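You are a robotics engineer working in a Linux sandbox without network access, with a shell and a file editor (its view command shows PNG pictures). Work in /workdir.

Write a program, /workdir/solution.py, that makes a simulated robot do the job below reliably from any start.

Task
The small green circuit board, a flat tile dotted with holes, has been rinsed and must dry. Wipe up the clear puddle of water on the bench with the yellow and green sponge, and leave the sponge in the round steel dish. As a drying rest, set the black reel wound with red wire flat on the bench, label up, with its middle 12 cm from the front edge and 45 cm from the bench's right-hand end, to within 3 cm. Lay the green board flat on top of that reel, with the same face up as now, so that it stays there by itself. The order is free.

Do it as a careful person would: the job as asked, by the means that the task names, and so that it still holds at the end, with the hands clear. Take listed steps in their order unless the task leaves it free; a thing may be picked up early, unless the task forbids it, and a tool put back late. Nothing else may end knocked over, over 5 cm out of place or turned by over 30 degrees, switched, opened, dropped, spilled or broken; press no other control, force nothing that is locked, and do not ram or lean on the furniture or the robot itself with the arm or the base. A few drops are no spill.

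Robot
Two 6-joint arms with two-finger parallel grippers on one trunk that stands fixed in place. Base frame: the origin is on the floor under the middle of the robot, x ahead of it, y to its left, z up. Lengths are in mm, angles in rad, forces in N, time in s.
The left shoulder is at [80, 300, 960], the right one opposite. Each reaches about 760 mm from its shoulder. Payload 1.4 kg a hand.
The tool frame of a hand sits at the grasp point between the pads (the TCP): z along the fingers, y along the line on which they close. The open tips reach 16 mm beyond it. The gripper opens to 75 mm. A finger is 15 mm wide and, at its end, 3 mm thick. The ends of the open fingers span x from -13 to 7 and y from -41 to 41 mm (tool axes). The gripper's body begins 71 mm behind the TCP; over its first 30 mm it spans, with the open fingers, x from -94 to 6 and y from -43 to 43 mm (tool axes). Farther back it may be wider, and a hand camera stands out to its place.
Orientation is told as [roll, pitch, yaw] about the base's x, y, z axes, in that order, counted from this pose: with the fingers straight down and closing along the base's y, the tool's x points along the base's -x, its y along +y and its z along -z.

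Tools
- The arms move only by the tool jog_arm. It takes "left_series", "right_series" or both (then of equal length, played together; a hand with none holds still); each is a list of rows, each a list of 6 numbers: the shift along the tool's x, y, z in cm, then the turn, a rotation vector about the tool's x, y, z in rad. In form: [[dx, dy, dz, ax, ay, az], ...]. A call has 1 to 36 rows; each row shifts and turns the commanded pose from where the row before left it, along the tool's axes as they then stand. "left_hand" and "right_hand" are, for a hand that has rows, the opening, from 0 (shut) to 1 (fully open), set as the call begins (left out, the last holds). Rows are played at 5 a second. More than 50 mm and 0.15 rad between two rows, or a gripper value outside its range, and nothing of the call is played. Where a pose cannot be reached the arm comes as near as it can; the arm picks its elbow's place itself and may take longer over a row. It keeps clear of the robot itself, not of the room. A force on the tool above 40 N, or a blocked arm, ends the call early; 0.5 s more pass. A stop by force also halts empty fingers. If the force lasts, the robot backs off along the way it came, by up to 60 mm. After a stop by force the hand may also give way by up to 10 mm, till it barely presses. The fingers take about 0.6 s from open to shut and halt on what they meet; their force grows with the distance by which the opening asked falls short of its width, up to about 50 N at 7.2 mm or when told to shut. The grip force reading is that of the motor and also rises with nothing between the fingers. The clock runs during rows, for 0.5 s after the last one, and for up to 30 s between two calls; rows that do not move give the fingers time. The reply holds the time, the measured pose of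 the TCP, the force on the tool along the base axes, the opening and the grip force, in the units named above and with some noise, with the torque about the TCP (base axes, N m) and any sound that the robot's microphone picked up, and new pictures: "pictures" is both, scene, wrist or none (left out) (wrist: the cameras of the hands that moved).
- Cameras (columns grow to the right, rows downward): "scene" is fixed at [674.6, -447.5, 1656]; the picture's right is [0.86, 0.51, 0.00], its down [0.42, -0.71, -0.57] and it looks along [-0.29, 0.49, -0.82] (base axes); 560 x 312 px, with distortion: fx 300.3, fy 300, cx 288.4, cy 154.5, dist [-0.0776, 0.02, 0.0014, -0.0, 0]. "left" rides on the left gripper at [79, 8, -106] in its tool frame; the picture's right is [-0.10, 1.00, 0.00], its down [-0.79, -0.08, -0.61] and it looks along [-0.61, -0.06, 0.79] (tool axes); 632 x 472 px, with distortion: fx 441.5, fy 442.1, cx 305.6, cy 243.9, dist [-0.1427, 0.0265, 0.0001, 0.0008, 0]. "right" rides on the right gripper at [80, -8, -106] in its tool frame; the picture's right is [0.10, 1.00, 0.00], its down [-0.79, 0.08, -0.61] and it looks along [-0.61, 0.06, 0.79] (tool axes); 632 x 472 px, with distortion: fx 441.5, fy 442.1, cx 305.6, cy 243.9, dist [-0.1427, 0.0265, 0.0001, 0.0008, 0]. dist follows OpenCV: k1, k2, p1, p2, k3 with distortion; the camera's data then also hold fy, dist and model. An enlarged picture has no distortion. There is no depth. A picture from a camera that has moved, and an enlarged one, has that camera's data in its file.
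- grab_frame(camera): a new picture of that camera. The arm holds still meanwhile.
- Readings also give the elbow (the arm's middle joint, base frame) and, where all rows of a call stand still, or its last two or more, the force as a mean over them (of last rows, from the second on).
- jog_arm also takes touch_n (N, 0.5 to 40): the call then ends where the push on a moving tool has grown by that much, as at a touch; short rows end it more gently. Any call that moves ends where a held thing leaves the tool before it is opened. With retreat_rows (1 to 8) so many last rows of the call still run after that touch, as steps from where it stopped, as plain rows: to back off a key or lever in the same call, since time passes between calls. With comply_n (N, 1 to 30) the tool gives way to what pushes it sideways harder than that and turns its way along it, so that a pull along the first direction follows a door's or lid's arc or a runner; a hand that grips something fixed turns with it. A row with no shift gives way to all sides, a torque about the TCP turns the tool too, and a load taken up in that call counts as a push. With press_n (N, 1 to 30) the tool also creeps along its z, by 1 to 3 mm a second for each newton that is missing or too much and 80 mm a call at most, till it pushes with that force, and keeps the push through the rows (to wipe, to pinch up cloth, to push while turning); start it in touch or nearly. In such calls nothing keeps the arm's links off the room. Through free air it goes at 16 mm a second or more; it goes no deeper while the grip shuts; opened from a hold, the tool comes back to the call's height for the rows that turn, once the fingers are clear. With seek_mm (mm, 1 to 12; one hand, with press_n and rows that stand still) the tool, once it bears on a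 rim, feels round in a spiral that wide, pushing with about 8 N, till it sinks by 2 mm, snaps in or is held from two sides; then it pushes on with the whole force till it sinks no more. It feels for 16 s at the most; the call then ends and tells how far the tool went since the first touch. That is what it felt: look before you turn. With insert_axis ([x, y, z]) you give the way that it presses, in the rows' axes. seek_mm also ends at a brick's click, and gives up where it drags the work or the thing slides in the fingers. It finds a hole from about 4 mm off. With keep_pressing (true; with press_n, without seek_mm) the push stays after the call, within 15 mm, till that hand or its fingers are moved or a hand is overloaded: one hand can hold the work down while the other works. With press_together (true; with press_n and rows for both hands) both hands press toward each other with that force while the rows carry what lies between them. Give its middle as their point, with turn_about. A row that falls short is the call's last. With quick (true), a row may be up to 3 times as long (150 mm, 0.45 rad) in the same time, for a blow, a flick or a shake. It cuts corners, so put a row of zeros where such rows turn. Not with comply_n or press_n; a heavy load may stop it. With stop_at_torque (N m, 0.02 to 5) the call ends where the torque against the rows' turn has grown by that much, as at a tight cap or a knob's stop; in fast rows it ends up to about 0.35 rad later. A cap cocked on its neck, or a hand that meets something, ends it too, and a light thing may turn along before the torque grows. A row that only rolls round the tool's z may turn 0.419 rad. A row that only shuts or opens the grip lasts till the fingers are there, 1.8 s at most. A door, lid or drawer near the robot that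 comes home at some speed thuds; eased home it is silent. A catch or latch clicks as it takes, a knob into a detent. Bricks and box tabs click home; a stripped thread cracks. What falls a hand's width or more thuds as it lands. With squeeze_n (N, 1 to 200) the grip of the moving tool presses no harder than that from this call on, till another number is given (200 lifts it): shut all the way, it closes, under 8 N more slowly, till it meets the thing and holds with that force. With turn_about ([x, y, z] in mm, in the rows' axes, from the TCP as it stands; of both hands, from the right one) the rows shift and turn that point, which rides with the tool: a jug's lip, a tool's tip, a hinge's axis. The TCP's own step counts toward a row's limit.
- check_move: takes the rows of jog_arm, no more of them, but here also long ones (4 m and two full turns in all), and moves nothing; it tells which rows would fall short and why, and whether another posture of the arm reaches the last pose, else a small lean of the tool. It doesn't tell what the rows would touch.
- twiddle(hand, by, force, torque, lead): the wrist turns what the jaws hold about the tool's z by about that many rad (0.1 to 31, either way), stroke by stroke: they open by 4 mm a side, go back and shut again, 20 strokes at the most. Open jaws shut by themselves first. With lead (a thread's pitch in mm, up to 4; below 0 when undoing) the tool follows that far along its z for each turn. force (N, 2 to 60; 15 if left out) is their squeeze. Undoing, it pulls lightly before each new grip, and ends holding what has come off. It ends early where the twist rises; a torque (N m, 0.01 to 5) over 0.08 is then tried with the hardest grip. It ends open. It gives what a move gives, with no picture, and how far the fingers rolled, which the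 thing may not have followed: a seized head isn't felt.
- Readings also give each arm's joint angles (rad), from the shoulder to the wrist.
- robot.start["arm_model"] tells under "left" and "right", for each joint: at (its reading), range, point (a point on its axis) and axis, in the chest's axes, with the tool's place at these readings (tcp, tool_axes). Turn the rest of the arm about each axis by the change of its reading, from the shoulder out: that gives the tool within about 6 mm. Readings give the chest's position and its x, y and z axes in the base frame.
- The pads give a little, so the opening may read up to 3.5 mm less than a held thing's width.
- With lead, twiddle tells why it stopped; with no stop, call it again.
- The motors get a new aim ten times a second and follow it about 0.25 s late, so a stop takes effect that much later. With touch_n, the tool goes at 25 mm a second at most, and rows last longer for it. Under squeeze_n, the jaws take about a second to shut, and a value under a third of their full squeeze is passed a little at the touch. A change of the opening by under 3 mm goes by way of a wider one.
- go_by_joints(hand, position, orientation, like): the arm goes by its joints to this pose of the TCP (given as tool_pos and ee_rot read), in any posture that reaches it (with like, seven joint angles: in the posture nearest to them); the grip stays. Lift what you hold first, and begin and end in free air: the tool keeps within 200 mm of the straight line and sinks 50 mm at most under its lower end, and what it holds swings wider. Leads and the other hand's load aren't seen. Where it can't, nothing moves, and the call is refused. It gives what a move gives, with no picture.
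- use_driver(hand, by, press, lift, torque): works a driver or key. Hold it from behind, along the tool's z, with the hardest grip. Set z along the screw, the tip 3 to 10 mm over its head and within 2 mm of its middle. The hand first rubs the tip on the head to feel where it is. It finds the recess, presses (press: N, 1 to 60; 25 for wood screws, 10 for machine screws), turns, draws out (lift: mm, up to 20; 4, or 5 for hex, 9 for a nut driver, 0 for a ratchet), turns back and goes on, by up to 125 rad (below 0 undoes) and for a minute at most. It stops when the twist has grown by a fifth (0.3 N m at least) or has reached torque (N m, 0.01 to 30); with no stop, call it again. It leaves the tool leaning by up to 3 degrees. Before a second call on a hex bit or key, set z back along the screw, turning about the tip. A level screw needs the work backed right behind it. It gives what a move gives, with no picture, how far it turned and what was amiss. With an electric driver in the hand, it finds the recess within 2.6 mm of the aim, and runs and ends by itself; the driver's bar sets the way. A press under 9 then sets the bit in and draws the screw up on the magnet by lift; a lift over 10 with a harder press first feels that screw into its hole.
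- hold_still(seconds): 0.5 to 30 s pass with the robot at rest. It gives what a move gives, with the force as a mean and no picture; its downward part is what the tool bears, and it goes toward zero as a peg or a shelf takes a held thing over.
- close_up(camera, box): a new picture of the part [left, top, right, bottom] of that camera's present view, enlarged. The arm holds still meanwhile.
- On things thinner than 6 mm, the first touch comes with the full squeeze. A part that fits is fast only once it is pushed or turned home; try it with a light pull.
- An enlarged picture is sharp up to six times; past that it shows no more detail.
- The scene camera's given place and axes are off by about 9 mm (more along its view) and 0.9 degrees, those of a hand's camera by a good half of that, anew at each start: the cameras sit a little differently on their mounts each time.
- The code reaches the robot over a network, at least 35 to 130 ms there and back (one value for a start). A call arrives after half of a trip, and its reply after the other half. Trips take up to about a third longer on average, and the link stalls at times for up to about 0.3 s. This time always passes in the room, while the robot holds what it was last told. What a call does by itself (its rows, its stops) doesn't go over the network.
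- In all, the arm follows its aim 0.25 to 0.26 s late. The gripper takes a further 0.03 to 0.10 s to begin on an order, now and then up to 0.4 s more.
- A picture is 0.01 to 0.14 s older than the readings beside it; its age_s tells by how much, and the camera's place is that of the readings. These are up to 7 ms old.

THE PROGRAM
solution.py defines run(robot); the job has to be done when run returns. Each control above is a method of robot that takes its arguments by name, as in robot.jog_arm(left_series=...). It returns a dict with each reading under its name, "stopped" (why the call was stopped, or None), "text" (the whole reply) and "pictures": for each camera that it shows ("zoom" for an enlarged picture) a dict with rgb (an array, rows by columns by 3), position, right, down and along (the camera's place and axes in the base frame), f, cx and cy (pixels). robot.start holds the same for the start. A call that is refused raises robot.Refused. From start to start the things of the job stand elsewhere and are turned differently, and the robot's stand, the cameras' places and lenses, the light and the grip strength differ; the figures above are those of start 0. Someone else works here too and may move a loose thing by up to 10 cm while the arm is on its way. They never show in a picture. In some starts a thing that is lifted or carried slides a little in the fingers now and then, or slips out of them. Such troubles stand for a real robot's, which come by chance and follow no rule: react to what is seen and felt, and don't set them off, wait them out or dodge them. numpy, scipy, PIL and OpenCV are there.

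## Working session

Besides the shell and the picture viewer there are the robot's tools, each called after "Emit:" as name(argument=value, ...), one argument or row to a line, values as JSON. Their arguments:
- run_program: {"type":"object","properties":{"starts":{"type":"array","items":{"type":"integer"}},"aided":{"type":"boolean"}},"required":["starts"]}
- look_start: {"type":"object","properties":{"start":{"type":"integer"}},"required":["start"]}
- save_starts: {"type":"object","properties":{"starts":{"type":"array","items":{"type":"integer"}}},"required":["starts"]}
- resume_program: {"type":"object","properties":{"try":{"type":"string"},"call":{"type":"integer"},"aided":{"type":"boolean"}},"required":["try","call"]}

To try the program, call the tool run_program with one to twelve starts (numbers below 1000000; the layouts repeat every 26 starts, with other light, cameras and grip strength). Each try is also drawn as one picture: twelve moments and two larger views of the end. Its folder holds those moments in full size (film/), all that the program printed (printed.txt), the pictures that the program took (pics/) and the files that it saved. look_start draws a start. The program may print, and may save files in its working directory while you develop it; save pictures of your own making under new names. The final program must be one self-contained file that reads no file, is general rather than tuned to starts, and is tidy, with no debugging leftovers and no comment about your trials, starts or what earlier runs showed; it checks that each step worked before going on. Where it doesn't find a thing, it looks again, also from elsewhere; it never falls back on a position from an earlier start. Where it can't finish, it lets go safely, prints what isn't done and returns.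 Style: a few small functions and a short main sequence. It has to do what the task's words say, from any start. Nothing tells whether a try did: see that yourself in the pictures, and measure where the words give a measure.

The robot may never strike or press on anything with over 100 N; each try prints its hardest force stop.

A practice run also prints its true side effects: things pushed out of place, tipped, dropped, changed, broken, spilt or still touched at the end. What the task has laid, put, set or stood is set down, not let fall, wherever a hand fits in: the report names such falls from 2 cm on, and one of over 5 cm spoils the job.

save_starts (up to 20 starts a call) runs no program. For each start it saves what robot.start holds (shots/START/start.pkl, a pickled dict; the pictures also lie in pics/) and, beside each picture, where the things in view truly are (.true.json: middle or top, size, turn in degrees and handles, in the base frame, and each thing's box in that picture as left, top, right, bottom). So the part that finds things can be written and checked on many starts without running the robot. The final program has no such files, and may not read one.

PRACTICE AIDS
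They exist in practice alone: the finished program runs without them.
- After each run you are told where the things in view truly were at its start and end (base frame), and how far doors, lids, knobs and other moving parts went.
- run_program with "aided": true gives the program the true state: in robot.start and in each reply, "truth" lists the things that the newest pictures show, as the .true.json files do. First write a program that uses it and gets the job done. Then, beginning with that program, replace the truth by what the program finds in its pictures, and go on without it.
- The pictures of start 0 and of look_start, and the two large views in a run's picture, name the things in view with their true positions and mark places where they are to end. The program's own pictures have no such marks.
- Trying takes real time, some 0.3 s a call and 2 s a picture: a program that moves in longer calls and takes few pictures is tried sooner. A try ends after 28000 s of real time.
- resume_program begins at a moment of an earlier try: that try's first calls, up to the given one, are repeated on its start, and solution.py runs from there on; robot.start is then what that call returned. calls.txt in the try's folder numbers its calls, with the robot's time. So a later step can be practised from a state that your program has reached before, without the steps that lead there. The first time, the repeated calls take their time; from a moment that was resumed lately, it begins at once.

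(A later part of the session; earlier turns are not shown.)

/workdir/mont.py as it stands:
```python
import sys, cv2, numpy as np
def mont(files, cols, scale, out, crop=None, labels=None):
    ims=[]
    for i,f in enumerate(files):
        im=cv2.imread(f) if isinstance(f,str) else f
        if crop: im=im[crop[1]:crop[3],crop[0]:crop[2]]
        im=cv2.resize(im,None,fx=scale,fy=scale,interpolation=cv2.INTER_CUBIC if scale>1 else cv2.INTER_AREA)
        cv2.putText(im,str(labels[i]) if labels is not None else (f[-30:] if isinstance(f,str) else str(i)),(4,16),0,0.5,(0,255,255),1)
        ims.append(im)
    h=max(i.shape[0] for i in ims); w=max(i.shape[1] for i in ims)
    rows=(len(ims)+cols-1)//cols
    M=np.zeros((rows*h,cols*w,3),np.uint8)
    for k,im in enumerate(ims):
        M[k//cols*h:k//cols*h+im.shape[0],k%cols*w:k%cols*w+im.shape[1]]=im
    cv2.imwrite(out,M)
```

View /workdir/v/a.png

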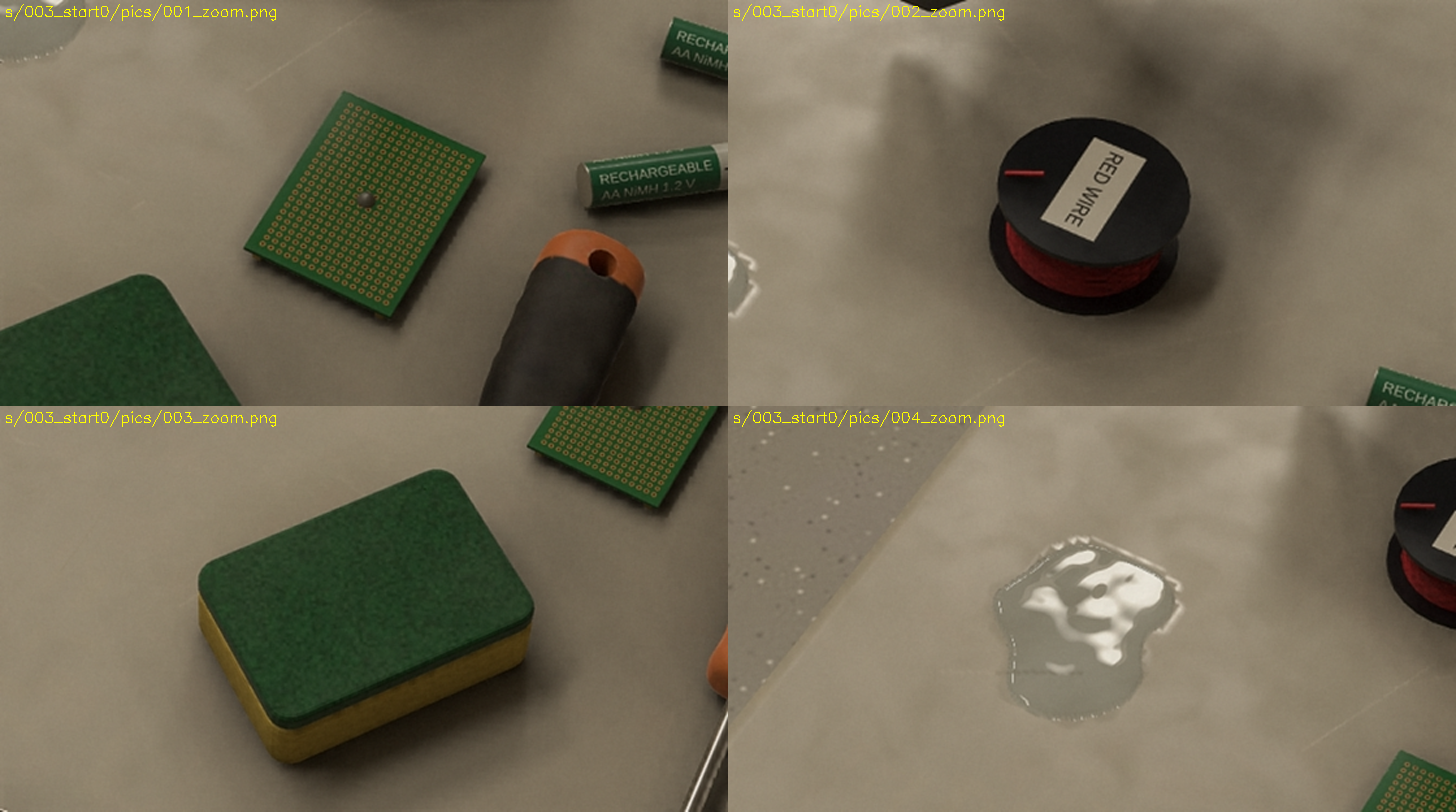

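View /workdir/v/b.png

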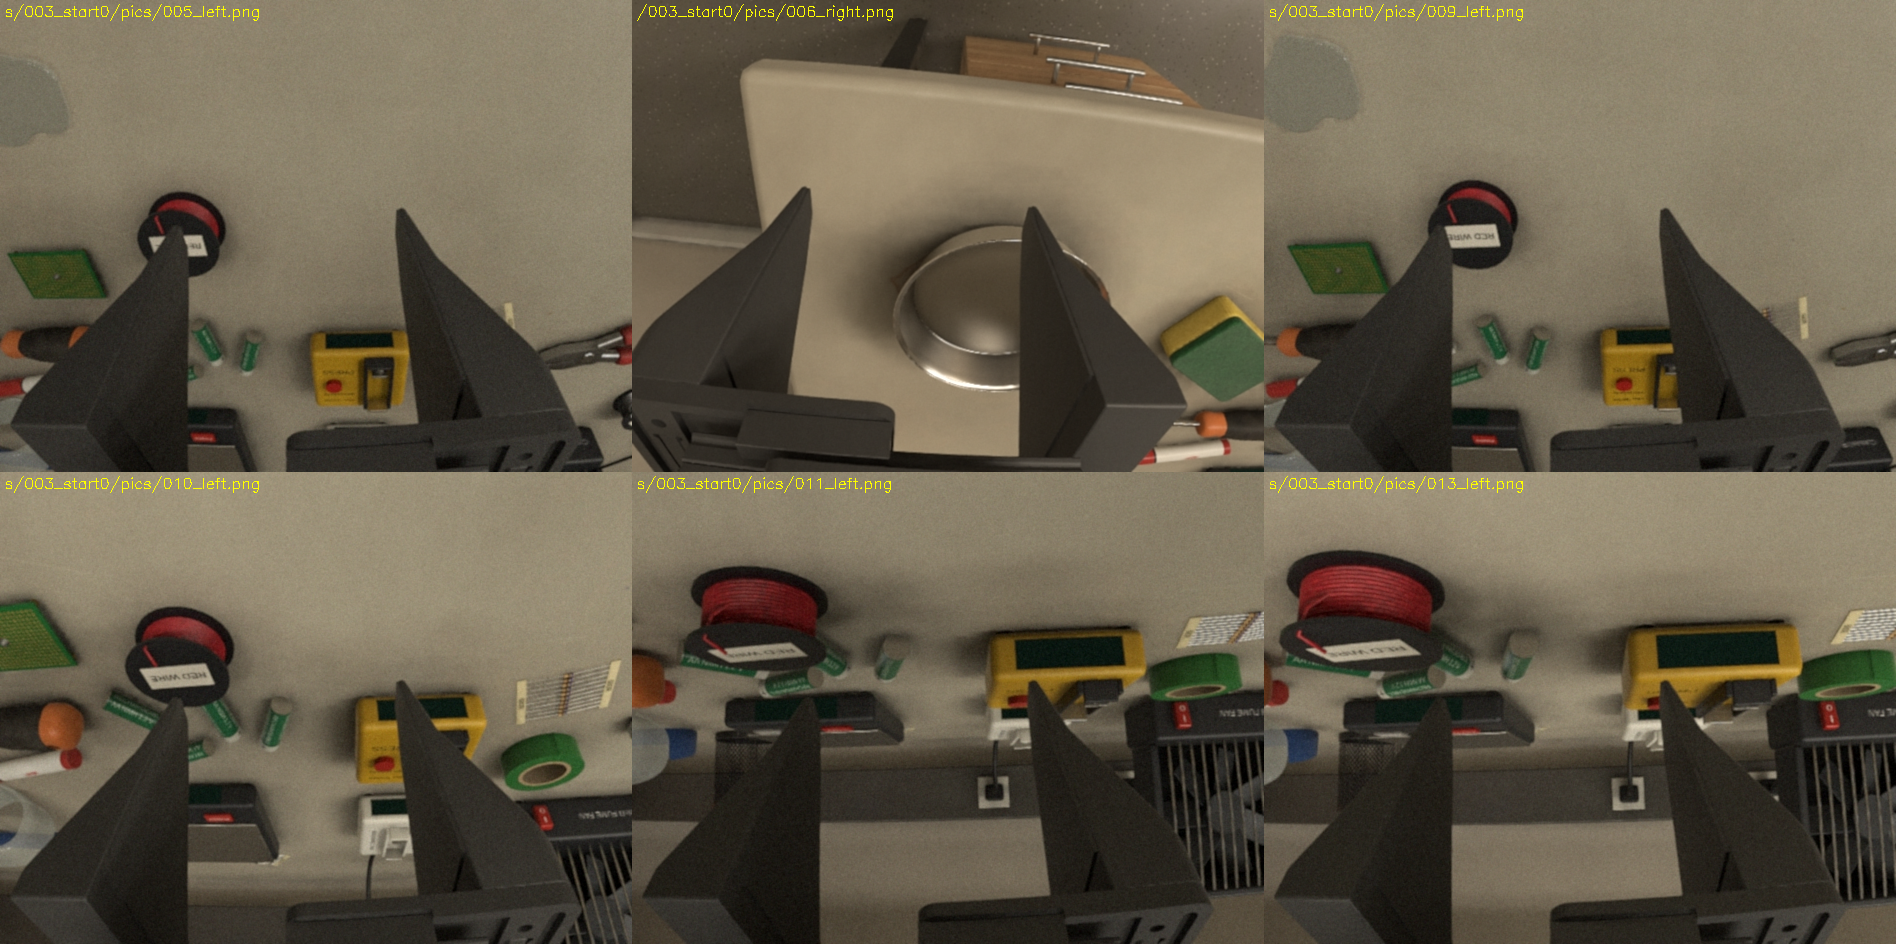

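```bash
cd /workdir; cat > base.py <<'E'
import numpy as np, pickle, cv2
from scipy.spatial.transform import Rotation as Rot
R0=np.diag([-1.,1,-1])
def rv(v): return Rot.from_rotvec(v).as_matrix()
def lg(R): return Rot.from_matrix(R).as_rotvec()
def rpy(a): return Rot.from_euler('xyz',a).as_matrix()@R0
def pose(yaw,pitch,roll=0): return rv([0,0,np.radians(yaw)])@rv([0,-np.radians(pitch),0])@rv([np.radians(roll),0,0])@R0
class Kin:
    def __init__(s,start,side):
        m=start['arm_model'][side]
        s.at=np.array(m['at']); s.rng=np.array(m['range']); s.pt=np.array(m['point'])+np.array(start['chest position']); s.ax=np.array(m['axis'])
        n=np.linalg.norm(s.ax,axis=1); s.ax=s.ax/np.where(n>0,n,1)[:,None]
        s.tcp=np.array(m['tcp'])+np.array(start['chest position']); s.R=Rot.from_matrix(np.array(m['tool_axes']).T).as_matrix()
    def fk(s,q,full=False):
        R=np.eye(3); t=np.zeros(3); P=[];A=[]
        for i in range(7):
            P.append(R@s.pt[i]+t); A.append(R@s.ax[i])
            r=cv2.Rodrigues(s.ax[i]*(q[i]-s.at[i]))[0]
            t=t+R@(s.pt[i]-r@s.pt[i]); R=R@r
        p=R@s.tcp+t
        if full: return p,R@s.R,np.array(P),np.array(A)
        return p,R@s.R
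    def ik(s,p,R,q0=None,margin=0.03):
        q=(s.at if q0 is None else np.array(q0)).copy()
        lo=s.rng[:,0]+margin; hi=s.rng[:,1]-margin; lo[2]=hi[2]=0; lo[3]=0.3
        for it in range(40):
            pc,Rc,P,A=s.fk(q,True)
            e=np.r_[p-pc,200*cv2.Rodrigues(R@Rc.T)[0].ravel()]
            if np.linalg.norm(e)<0.05: break
            J=np.vstack([np.cross(A,pc-P).T,200*A.T])
            dq=J.T@np.linalg.solve(J@J.T+100*np.eye(6),e)
            dq*=min(1,0.4/np.abs(dq).max())
            q=np.clip(q+dq,lo,hi)
        return q,np.linalg.norm(e)
class Cam:
    def __init__(s,p):
        s.rgb=p.get('rgb'); s.p=np.array(p['position'],float)
        s.R=Rot.from_matrix(np.array([p['right'],p['down'],p['along']]).T).as_matrix()
        s.K=np.array([[p['f'],0,p['cx']],[0,p.get('fy',p['f']),p['cy']],[0,0,1.]]); s.d=np.array(p.get('dist',np.zeros(5)),float)
    def proj(s,X,p=None,R=None):
        p=s.p if p is None else p; R=s.R if R is None else R
        c=(np.atleast_2d(X)-p)@R
        return cv2.projectPoints(c.reshape(-1,1,3).astype(float),np.zeros(3),np.zeros(3),s.K,s.d)[0].reshape(-1,2)
    def rays(s,uv):
        n=cv2.undistortPointsIter(np.array(uv,float).reshape(-1,1,2),s.K,s.d,None,None,(3,30,1e-8)).reshape(-1,2)
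        return np.c_[n,np.ones(len(n))]@s.R.T
    def onplane(s,uv,z):
        r=s.rays(uv); return s.p+r*((z-s.p[2])/r[:,2])[:,None]
def torows(poses):
    out=[]
    for (p0,Ra),(p1,Rb) in zip(poses,poses[1:]):
        out.append([float(v) for v in (*(Ra.T@(p1-p0)/10),*lg(Ra.T@Rb))])
    return out
class Arm:
    def __init__(s,robot,side):
        s.robot=robot; s.side=side; s.K=Kin(robot.start,side); s.r=robot.start
    @property
    def p(s): return np.array(s.r[s.side+'_tool_pos'])
    @property
    def R(s): return rpy(s.r[s.side+'_ee_rot'])
    @property
    def q(s): return np.array(s.r[s.side+'_joint angles'])
    def jog(s,rows,hand=None,**k):
        if hand is not None: k[s.side+'_hand']=hand
        s.r=s.robot.jog_arm(**{s.side+'_series':rows},**k)
        if 'out of reach' in s.r['text']: print('REACH',[l for l in s.r['text'].split('\n') if 'out of reach' in l])
        return s.r
    def line(s,p,R,step=30,still=1,**k):
        p=np.array(p,float); w=lg(s.R.T@R)
        n=max(1,int(np.ceil(max(np.linalg.norm(p-s.p)/step,np.linalg.norm(w)/0.12))))
        return s.jog(torows([(s.p+(p-s.p)*t,s.R@rv(w*t)) for t in np.linspace(0,1,n+1)])+[[0]*6]*still,**k)
    def swing(s,p,R,**k):
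        q1,e=s.K.ik(np.array(p,float),R,s.q); assert e<1,e
        for n in range(1,35):
            rows=torows([s.K.fk(s.q+(q1-s.q)*t) for t in np.linspace(0,1,n+1)])
            a=np.array(rows)
            if np.linalg.norm(a[:,:3],axis=1).max()<3.5 and np.linalg.norm(a[:,3:],axis=1).max()<0.13: break
        return s.jog(rows+[[0]*6]*2,**k)
E
cat > exp1.py <<'E'
def run(robot):
    LOG=[robot.start]
    A=Arm(robot,'left')
    rng=np.random.default_rng(1)
    B=np.array([t for t in robot.start['truth'] if 'board' in t['name']][0]['centre'],float)
    A.line(A.p+[0,0,70],A.R)
    c=Cam(robot.start['pictures']['left']); R=rpy(robot.start['left_ee_rot']); cp=R.T@(c.p-robot.start['left_tool_pos']); cR=R.T@c.R
    n=0
    while n<22:
        p=np.array([rng.uniform(330,620),rng.uniform(-50,330),rng.uniform(925,1020)]); R=pose(rng.uniform(-100,50),rng.uniform(-10,35),rng.uniform(-12,12))
        if (p+R@cp)[2]<950: continue
        uv=c.proj(B,p+R@cp,R@cR)[0]; z=((B-p-R@cp)@R@cR)
        if not(z[2]>100 and abs(z[0]/z[2])<0.5 and 70<uv[1]<(170 if abs(uv[0]-295)>40 else 280)): continue
        q,e=A.K.ik(p,R,A.q,0.06)
        if e>0.5: continue
        if min(A.K.fk(A.q+(q-A.q)*t)[0][2] for t in np.linspace(0,1,10))<920: continue
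        r=A.swing(p,R,pictures='wrist'); n+=1
        cam=Cam(r['pictures']['left'])
        u=cam.proj(B+np.array([[x,y,0] for x in (-45,45) for y in (-55,55)]))
        box=[max(0,u[:,0].min()-15),max(0,u[:,1].min()-15),min(632,u[:,0].max()+15),min(472,u[:,1].max()+15)]
        z=robot.close_up(camera='left',box=[int(b) for b in box])
        LOG.append((r,z,p,R))
        print(n,(A.p-p).round(1),np.degrees(lg(A.R@R.T)).round(1),r['left_force'],A.q)
    pickle.dump(LOG,open('log.pkl','wb'))
E
cat base.py exp1.py > solution.py
```

```text
(no output)
```

Emit:
run_program(
  starts=[0,1,3],
  aided=true,
)

```text
start 0: the program ran to its end; ended at 57 s after 45 calls; force stops 0; side effects: sponge was laid on the spill, not wiped over it; picture: runs/004_start0/film.png
truly, at the start (base frame, mm): sponge middle [482.0, -38.0, 876.0]; steel parts dish middle [446.0, -239.0, 881.0], turned 70.0 degrees; red wire reel middle [480.0, 210.0, 875.0], turned -90.0 degrees; green practice board middle [520.0, 90.0, 864.0], turned -90.0 degrees; rechargeable aa cell middle [600.0, 200.0, 867.0], turned 8.0 degrees; rechargeable aa cell middle [615.0, 235.0, 867.0], turned -18.0 degrees; cell tester middle [630.0, 330.0, 880.0], turned -90.0 degrees; 680 ohm resistor strip middle [600.0, 430.0, 861.0], turned -73.0 degrees; rechargeable aa cell middle [595.0, 145.0, 867.0], turned 40.0 degrees; rechargeable aa cell middle [650.0, 160.0, 867.0], turned -65.0 degrees; insulating tape middle [680.0, 440.0, 869.0], turned -90.0 degrees; cross screwdriver middle [600.0, 0.0, 875.0], turned -85.0 degrees; scale power button middle [727.0, 170.0, 888.0], slid to -0.0 (shut 0.0, open 2.0); pliers middle [613.0, 578.0, 868.0], turned -80.0 degrees; scale tare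 button middle [727.0, 110.0, 888.0], slid to -0.0 (shut 0.0, open 2.0); cell charger middle [790.0, 330.0, 881.0], turned -90.0 degrees
truly, at the end (base frame, mm): sponge middle [482.0, -38.0, 876.0]; steel parts dish middle [446.0, -239.0, 881.0], turned 70.0 degrees; red wire reel middle [480.0, 210.0, 875.0], turned -90.0 degrees; green practice board middle [520.0, 90.0, 864.0], turned -90.0 degrees; rechargeable aa cell middle [595.0, 145.0, 867.0], turned 40.0 degrees; rechargeable aa cell middle [600.0, 200.0, 867.0], turned 8.0 degrees; cross screwdriver middle [600.0, 0.0, 875.0], turned -85.0 degrees; rechargeable aa cell middle [650.0, 160.0, 867.0], turned -65.0 degrees; rechargeable aa cell middle [615.0, 235.0, 867.0], turned -18.0 degrees; marker pen middle [665.0, 0.0, 869.0], turned -76.0 degrees; scale tare button middle [727.0, 110.0, 888.0], slid to -0.0 (shut 0.0, open 2.0); scale power button middle [727.0, 170.0, 888.0], slid to -0.0 (shut 0.0, open 2.0); cell tester middle [630.0, 330.0, 880.0], turned -90.0 degrees; bench scale middle [790.0, 140.0, 874.0], turned -90.0 degrees; safety goggles middle [780.0, -100.0, 897.0], turned -90.0 degrees; 680 ohm resistor strip middle [600.0, 430.0, 861.0], turned -73.0 degrees
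truly, parts that move: scale power button slides from 0 (shut) to 2 (open) mm: -0 at the start, -0 to -0 on the way, -0 at the end; scale tare button slides from 0 (shut) to 2 (open) mm: -0 at the start, -0 to -0 on the way, -0 at the end; tester spring contact slides from 0 (shut) to 5 (open) mm: -0 at the start, -0 to -0 on the way, -0 at the end; cell test button slides from 0 (shut) to 2 (open) mm: -0 at the start, -0 to -0 on the way, -0 at the end
1 [-0.9  1.4  4.1] [-0.5 -0.4  0.1] [-3.1, 3.2, -2.4] [ 0.733  0.478  0.     1.15   1.25   1.707 -0.272]
2 [1.8 2.2 2.9] [ 0.5 -0.1 -0.2] [-3.7, 4.7, -2.8] [0.824 0.688 0.    0.876 1.213 1.909 0.873]
3 [-1.  -2.2 -4.9] [ 0.4 -0.2  0.2] [2.2, -0.9, 0.3] [-0.112  0.161  0.     1.587  1.223  1.288 -0.897]
4 [-0.8 -1.7  7.5] [-0.8 -0.6 -0.3] [0.7, 0.1, 1.4] [ 0.344  0.192  0.     1.869  0.489  1.408 -0.093]
5 [-1.8  1.  -4.3] [0.2 0.3 0.1] [-3.7, 2.5, -1.1] [ 0.398  0.433  0.     1.306  1.25   1.597 -0.04 ]
6 [ 2.9 -1.8 -3. ] [ 0.6  0.6 -0.2] [3.7, -1.7, 0.9] [0.389 0.286 0.    1.585 1.026 1.447 0.265]
7 [-1.7  0.5 -3. ] [0.3 0.5 0.1] [-1.0, 0.7, -3.0] [0.777 0.183 0.    1.518 0.983 1.845 0.82 ]
8 [-1.4  1.7  3.8] [-0.3 -0.8  0.8] [-3.6, -0.3, -1.7] [ 0.033  0.236  0.     1.562  0.857  1.333 -0.199]
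9 [3.8 1.  6.1] [-0.2 -0.7  0.1] [5.9, -0.6, 2.0] [ 0.23   0.894  0.     0.67   1.276  1.098 -1.168]
10 [-1.8 -2.6 -4.2] [-0.3  1.  -0.6] [3.4, -1.3, 1.0] [ 0.412  0.215  0.     1.614  1.028  1.639 -0.169]
11 [-1.   0.7 -1.4] [ 0.1 -0.2 -0. ] [3.3, -1.5, 1.3] [0.557 0.173 0.    1.854 0.703 1.847 0.145]
12 [-1.3  0.   7.4] [ 0.2 -1.   0.5] [-5.6, -0.6, -2.7] [ 0.023  0.559  0.     0.951  1.354  1.161 -1.208]
13 [ 0.6  2.  -1.4] [-0.1  1.3 -0.4] [4.2, -1.8, 1.6] [0.513 0.218 0.    1.662 0.997 1.67  0.183]
14 [0.2 1.1 4.3] [-0.6 -1.1 -0.1] [-3.3, 2.9, -2.9] [0.616 0.627 0.    0.958 1.33  1.993 1.279]
15 [ 1.  -0.5 -8.9] [1.1 1.4 0.2] [3.8, -3.0, 1.0] [0.665 0.607 0.    1.178 1.152 2.128 1.405]
16 [-3.6  0.6  1.9] [-0.2 -0.7  0.3] [3.3, -1.7, 0.8] [ 0.23   0.314  0.     1.358  1.066  1.489 -0.45 ]
17 [1.9 0.6 0.3] [-0.1 -0.4  0.3] [2.7, 0.2, 1.3] [ 0.325 -0.106  0.     1.888  0.845  1.288 -0.78 ]
18 [-3.3 -0.6 -1.2] [ 0.3 -0.2 -0.2] [-3.8, -0.7, -1.1] [-0.129  0.278  0.     1.738  0.853  1.019 -1.34 ]
19 [-1.7 -1.5  6.2] [-0.6 -0.5 -0.7] [-4.4, 0.0, -0.3] [ 0.12   0.401  0.     1.531  0.876  1.04  -1.175]
20 [ 2.7  2.8 -5.4] [-0.   1.1  0.2] [4.1, 0.0, 0.0] [ 0.213  0.302  0.     1.721  0.66   1.223 -0.679]
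21 [ 1.6 -1.5 -3.7] [ 0.2 -0.1  0.1] [1.0, -0.1, -1.9] [0.426 0.265 0.    1.485 0.972 1.82  0.668]
22 [-3.7 -0.3  8.6] [ 0.2 -0.3  0.5] [-4.8, 1.8, -1.2] [ 0.326  0.581  0.     1.258  0.867  1.293 -0.4  ]

start 1: the program ran to its end; ended at 63 s after 45 calls; force stops 0; side effects: sponge was laid on the spill, not wiped over it; picture: runs/004_start1/film.png
truly, at the start (base frame, mm): sponge middle [495.0, -25.0, 876.0]; steel parts dish middle [581.0, -211.0, 881.0], turned -88.0 degrees; red wire reel middle [530.0, 210.0, 875.0], turned -90.0 degrees; lab bench top top [500.0, 350.0, 860.0], turned -90.0 degrees; green practice board middle [570.0, 90.0, 864.0], turned -90.0 degrees; rechargeable aa cell middle [650.0, 200.0, 867.0], turned 8.0 degrees; rechargeable aa cell middle [665.0, 235.0, 867.0], turned -18.0 degrees; cell tester middle [680.0, 330.0, 880.0], turned -90.0 degrees; rechargeable aa cell middle [645.0, 145.0, 867.0], turned 40.0 degrees; cross screwdriver middle [650.0, 0.0, 875.0], turned -85.0 degrees; pliers middle [663.0, 578.0, 868.0], turned -80.0 degrees
truly, at the end (base frame, mm): sponge middle [495.0, -25.0, 876.0]; steel parts dish middle [581.0, -211.0, 881.0], turned -88.0 degrees; red wire reel middle [530.0, 210.0, 875.0], turned -90.0 degrees; lab bench top top [500.0, 350.0, 860.0], turned -90.0 degrees; green practice board middle [570.0, 90.0, 864.0], turned -90.0 degrees; rechargeable aa cell middle [645.0, 145.0, 867.0], turned 40.0 degrees; rechargeable aa cell middle [650.0, 200.0, 867.0], turned 8.0 degrees; rechargeable aa cell middle [665.0, 235.0, 867.0], turned -18.0 degrees; cross screwdriver middle [650.0, 0.0, 875.0], turned -85.0 degrees; rechargeable aa cell middle [700.0,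 160.0, 867.0], turned -65.0 degrees; cell test button middle [680.0, 308.0, 891.0], slid to -0.0 (shut 0.0, open 2.0); cell tester middle [680.0, 330.0, 880.0], turned -90.0 degrees; marker pen middle [715.0, 0.0, 869.0], turned -76.0 degrees; scale tare button middle [777.0, 110.0, 888.0], slid to -0.0 (shut 0.0, open 2.0); bench scale middle [840.0, 140.0, 874.0], turned -90.0 degrees; charger spring contact middle [815.0, 330.0, 896.0], slid to -0.0 (shut 0.0, open 5.0)
truly, parts that move: scale tare button slides from 0 (shut) to 2 (open) mm: -0 at the start, -0 to -0 on the way, -0 at the end; scale power button slides from 0 (shut) to 2 (open) mm: -0 at the start, -0 to -0 on the way, -0 at the end; tester spring contact slides from 0 (shut) to 5 (open) mm: -0 at the start, -0 to -0 on the way, -0 at the end; cell test button slides from 0 (shut) to 2 (open) mm: -0 at the start, -0 to -0 on the way, -0 at the end; charger spring contact slides from 0 (shut) to 5 (open) mm: -0 at the start, -0 to -0 on the way, -0 at the end
1 [ 0.3  2.6 13.5] [-0.2 -1.1  0.5] [-0.1, -1.1, 1.1] [ 0.312  0.641  0.     1.114  0.794  1.393 -0.565]
2 [ 6.8  0.9 -6.1] [ 0.6 -0.1 -0.7] [4.6, -0.9, 1.3] [ 0.04   0.284  0.     1.532  0.857  1.337 -0.225]
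3 [-1.8 -2.3  2. ] [-0.7  0.2 -0.4] [3.4, -0.8, 1.3] [0.473 0.061 0.    1.703 1.005 1.95  1.045]
4 [-0.8  1.9  2.8] [ 0.5 -0.6  1.2] [-3.6, 2.3, -2.1] [ 0.531  0.489  0.     1.15   1.145  1.471 -0.337]
5 [-0.4 -1.3 -0.3] [ 0.3  0.1 -0.2] [-10.1, 1.7, -2.4] [ 0.237  0.887  0.     0.703  1.265  1.103 -1.168]
6 [ 0.3  0.3 -4.6] [-0.6  1.  -0.4] [4.6, -1.5, 2.2] [ 0.401  0.215  0.     1.618  1.021  1.634 -0.175]
7 [ 0.6 -1.8 -0.5] [ 0.3  0.1 -0.1] [3.6, -1.8, 1.4] [0.56  0.187 0.    1.833 0.716 1.848 0.145]
8 [-2.   2.7  7.4] [ 0.  -1.3  0.4] [5.7, 0.0, 3.1] [ 0.016  0.552  0.     0.965  1.347  1.157 -1.216]
9 [-0.2  0.2  1.3] [-0.5  0.4 -0.2] [-4.4, 3.6, -3.0] [0.613 0.654 0.    0.92  1.361 1.981 1.278]
10 [ 0.  -0.6 -8.2] [ 0.4  1.1 -0. ] [4.4, -3.5, 1.8] [0.665 0.59  0.    1.203 1.131 2.121 1.401]
11 [-0.6 -0.3  1.2] [ 0.1 -0.4  0.5] [4.1, -1.1, 1.7] [ 0.232  0.332  0.     1.333  1.079  1.496 -0.449]
12 [-0.7  3.3  5.6] [-0.1 -1.   0.4] [-5.7, 0.7, -2.0] [ 0.243  0.534  0.     1.112  1.288  1.3   -1.267]
13 [ 1.   0.6 -1.2] [ 0.1  0.8 -0.8] [3.5, -0.9, 1.8] [ 0.323 -0.091  0.     1.873  0.871  1.276 -0.798]
14 [-2.2  0.4  0.5] [-0.8 -0.3 -0. ] [-3.4, 2.8, -2.3] [0.419 0.239 0.    1.504 0.969 1.806 0.668]
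15 [ 1.3 -2.   2.7] [ 0.6 -0.3  0.5] [-0.6, -0.3, 0.9] [-0.099  0.243  0.     1.71   0.787  1.089 -1.091]
16 [-2.6 -0.1  3.4] [-0.7 -0.2 -1. ] [-3.9, 1.7, -2.2] [ 0.318  0.59   0.     1.269  0.853  1.265 -0.424]
17 [ 0.6 -2.6 -4.8] [0.5 1.2 0.2] [3.5, -1.4, 1.3] [0.286 0.227 0.    1.724 0.782 1.485 0.   ]
18 [-1.4  3.4  6.6] [-0.  -1.3  0.8] [-3.9, 0.4, -1.6] [ 0.244  0.808  0.     0.709  1.281  1.375 -0.257]
19 [-2.2 -0.5 -6.6] [ 0.4  1.4 -0.7] [3.8, -4.3, 2.3] [0.85  0.562 0.    1.152 1.002 1.988 0.658]
20 [0.7 1.9 3.5] [-0.2 -1.   0. ] [-4.1, 3.7, -2.1] [0.794 0.565 0.    1.019 1.457 1.897 1.203]
21 [ 1.3  0.  -4.1] [0.1 0.8 0.6] [4.4, -2.5, 0.7] [ 0.417  0.192  0.     1.82   0.613  1.426 -0.538]
22 [-1.2 -0.1  4.1] [-0.5 -0.8 -0.9] [-5.4, 3.2, -3.1] [ 0.419  0.374  0.     1.447  0.941  1.663 -0.07 ]

start 3: the program ran to its end; ended at 67 s after 45 calls; force stops 0; side effects: sponge was laid on the spill, not wiped over it; picture: runs/004_start3/film.png
truly, at the start (base frame, mm): sponge middle [476.0, 1.0, 876.0]; steel parts dish middle [480.0, -194.0, 881.0], turned -140.0 degrees; red wire reel middle [530.0, 260.0, 875.0], turned -90.0 degrees; lab bench top top [500.0, 400.0, 860.0], turned -90.0 degrees; green practice board middle [570.0, 140.0, 864.0], turned -90.0 degrees; rechargeable aa cell middle [650.0, 250.0, 867.0], turned 8.0 degrees; rechargeable aa cell middle [665.0, 285.0, 867.0], turned -18.0 degrees; rechargeable aa cell middle [645.0, 195.0, 867.0], turned 40.0 degrees; cell tester middle [680.0, 380.0, 880.0], turned -90.0 degrees; 680 ohm resistor strip middle [650.0, 480.0, 861.0], turned -73.0 degrees; rechargeable aa cell middle [700.0, 210.0, 867.0], turned -65.0 degrees; cross screwdriver middle [650.0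, 50.0, 875.0], turned -85.0 degrees; insulating tape middle [730.0, 490.0, 869.0], turned -90.0 degrees; scale power button middle [777.0, 220.0, 888.0], slid to -0.0 (shut 0.0, open 2.0); scale tare button middle [777.0, 160.0, 888.0], slid to -0.0 (shut 0.0, open 2.0); marker pen middle [715.0, 50.0, 869.0], turned -76.0 degrees
truly, at the end (base frame, mm): sponge middle [476.0, 1.0, 876.0]; steel parts dish middle [480.0, -194.0, 881.0], turned -140.0 degrees; green practice board middle [570.0, 140.0, 864.0], turned -90.0 degrees; cross screwdriver middle [650.0, 50.0, 875.0], turned -85.0 degrees; rechargeable aa cell middle [645.0, 195.0, 867.0], turned 40.0 degrees; marker pen middle [715.0, 50.0, 869.0], turned -76.0 degrees; rechargeable aa cell middle [650.0, 250.0, 867.0], turned 8.0 degrees; rechargeable aa cell middle [700.0, 210.0, 867.0], turned -65.0 degrees; rechargeable aa cell middle [665.0, 285.0, 867.0], turned -18.0 degrees; scale tare button middle [777.0, 160.0, 888.0], slid to -0.0 (shut 0.0, open 2.0); scale power button middle [777.0, 220.0, 888.0], slid to -0.0 (shut 0.0, open 2.0); safety goggles middle [830.0, -50.0, 897.0], turned -90.0 degrees; bench scale middle [840.0, 190.0, 874.0], turned -90.0 degrees; cell tester middle [680.0, 380.0, 880.0], turned -90.0 degrees; charger spring contact middle [815.0, 380.0, 896.0], slid to -0.0 (shut 0.0, open 5.0); cell charger middle [840.0, 380.0, 881.0], turned -90.0 degrees
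truly, parts that move: scale power button slides from 0 (shut) to 2 (open) mm: -0 at the start, -0 to -0 on the way, -0 at the end; scale tare button slides from 0 (shut) to 2 (open) mm: -0 at the start, -0 to -0 on the way, -0 at the end; cell test button slides from 0 (shut) to 2 (open) mm: -0 at the start, -0 to -0 on the way, -0 at the end; tester spring contact slides from 0 (shut) to 5 (open) mm: -0 at the start, -0 to -0 on the way, -0 at the end; charger spring contact slides from 0 (shut) to 5 (open) mm: -0 at the start, -0 to -0 on the way, -0 at the end
1 [ 0.9 -0.3  9.9] [-0.6 -1.6  0.3] [-7.7, 2.1, -2.9] [ 0.271  0.695  0.     0.871  1.326  1.632 -0.654]
2 [-0.2 -0.4 -5.9] [ 0.6  1.2 -0.7] [4.1, -0.1, 1.4] [0.202 0.569 0.    1.173 1.274 1.656 1.018]
3 [-0.8  1.1  0.7] [0.3 0.6 0.6] [3.9, -0.9, 0.6] [ 0.038  0.262  0.     1.534  0.885  1.342 -0.202]
4 [-2.6  0.2  2.9] [-0.5 -0.8  0. ] [-9.1, 1.4, -5.5] [ 0.168  0.716  0.     0.747  1.356  1.41  -0.82 ]
5 [ 1.5  0.1 -2.4] [ 0.4  0.6 -0.5] [3.2, -2.1, 1.2] [0.468 0.08  0.    1.7   1.    1.96  1.033]
6 [-2.2  0.3  3. ] [ 0.3 -0.9  0.3] [-2.3, -0.5, 0.4] [0.164 0.269 0.    1.618 0.841 1.428 0.01 ]
7 [ 1.7 -1.9  1.7] [-0.3 -0.3 -0. ] [-4.8, -0.5, -2.2] [ 0.023  0.586  0.     0.927  1.363  1.152 -1.215]
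8 [-0.4  2.6  2.2] [-0.6  0.2 -0.1] [-7.6, 4.9, -2.7] [0.609 0.642 0.    0.935 1.354 1.981 1.276]
9 [-1.8 -1.3 -9.2] [ 0.5  1.2 -0.2] [4.3, -4.4, 1.8] [0.668 0.586 0.    1.211 1.127 2.121 1.401]
10 [ 0.8 -1.  -0.1] [ 0.3 -0.1  0.3] [5.0, -2.0, 1.7] [ 0.234  0.344  0.     1.323  1.086  1.497 -0.447]
11 [-0.1  3.5  6.5] [-0.  -1.3  0.2] [-4.0, 1.3, -2.1] [ 0.243  0.532  0.     1.112  1.288  1.304 -1.271]
12 [ 0.4 -4.1 -6. ] [ 0.1  0.9 -0.9] [4.2, 0.1, 1.1] [ 0.129  0.438  0.     1.518  0.874  1.051 -1.173]
13 [-2.6  0.7  5.1] [-0.9 -0.5  0.3] [-5.8, 1.2, -2.7] [0.133 0.604 0.    1.112 1.21  1.525 0.646]
14 [ 1.1  2.2 -5.9] [1.1 0.9 0.5] [3.0, -0.9, 0.3] [ 0.225  0.298  0.     1.724  0.66   1.25  -0.67 ]
15 [-2.8 -0.1 -3.2] [-0.3  0.4 -0.7] [-0.4, 1.1, -2.5] [0.421 0.248 0.    1.504 0.969 1.803 0.656]
16 [-0.2 -0.6  3.5] [-0.2 -0.4  0.2] [3.4, 1.6, 1.0] [-0.11   0.241  0.     1.714  0.792  1.068 -1.103]
17 [ 0.2 -0.1  5.3] [-0.4 -1.  -0.2] [-5.7, 2.2, -1.2] [ 0.319  0.585  0.     1.271  0.841  1.278 -0.415]
18 [-0.3 -1.1  1.6] [ 0.2 -0.1 -0.3] [-12.7, 2.8, -5.6] [ 0.251  0.864  0.     0.627  1.332  1.37  -0.267]
19 [ 1.7 -1.1 -3.6] [-0.1  1.   0.9] [5.5, -1.6, 0.4] [ 0.419  0.195  0.     1.813  0.616  1.424 -0.531]
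20 [ 2.5 -1.4  1.6] [-0.3 -1.6 -0.2] [-6.2, 1.9, -3.7] [ 0.201  0.616  0.     0.859  1.431  1.471 -0.908]
21 [-3.6  2.6 -5.1] [ 0.6  1.9 -0. ] [5.4, -1.4, 2.2] [ 0.255  0.557  0.     1.049  1.236  1.684 -0.07 ]
22 [-0.6  0.4  6.7] [-0.2 -0.8  0. ] [-7.4, 5.0, -4.0] [0.478 0.84  0.    0.682 1.155 1.777 0.593]
```

```bash
cd /workdir; ls runs
```

```text
003_start0
004_start0
004_start1
004_start3
```

```bash
cd /workdir; python3 -c "
from mont import *
import pickle
L=pickle.load(open('runs/004_start0/log.pkl','rb'))
L3=pickle.load(open('runs/004_start3/log.pkl','rb'))
ims=[L[i][1]['pictures']['zoom']['rgb'][...,::-1].copy() for i in (1,4,11)]+[L3[i][1]['pictures']['zoom']['rgb'][...,::-1].copy() for i in (2,6,14)]
mont(ims,3,0.9,'v/b.png')
"
```

```text
(no output)
```

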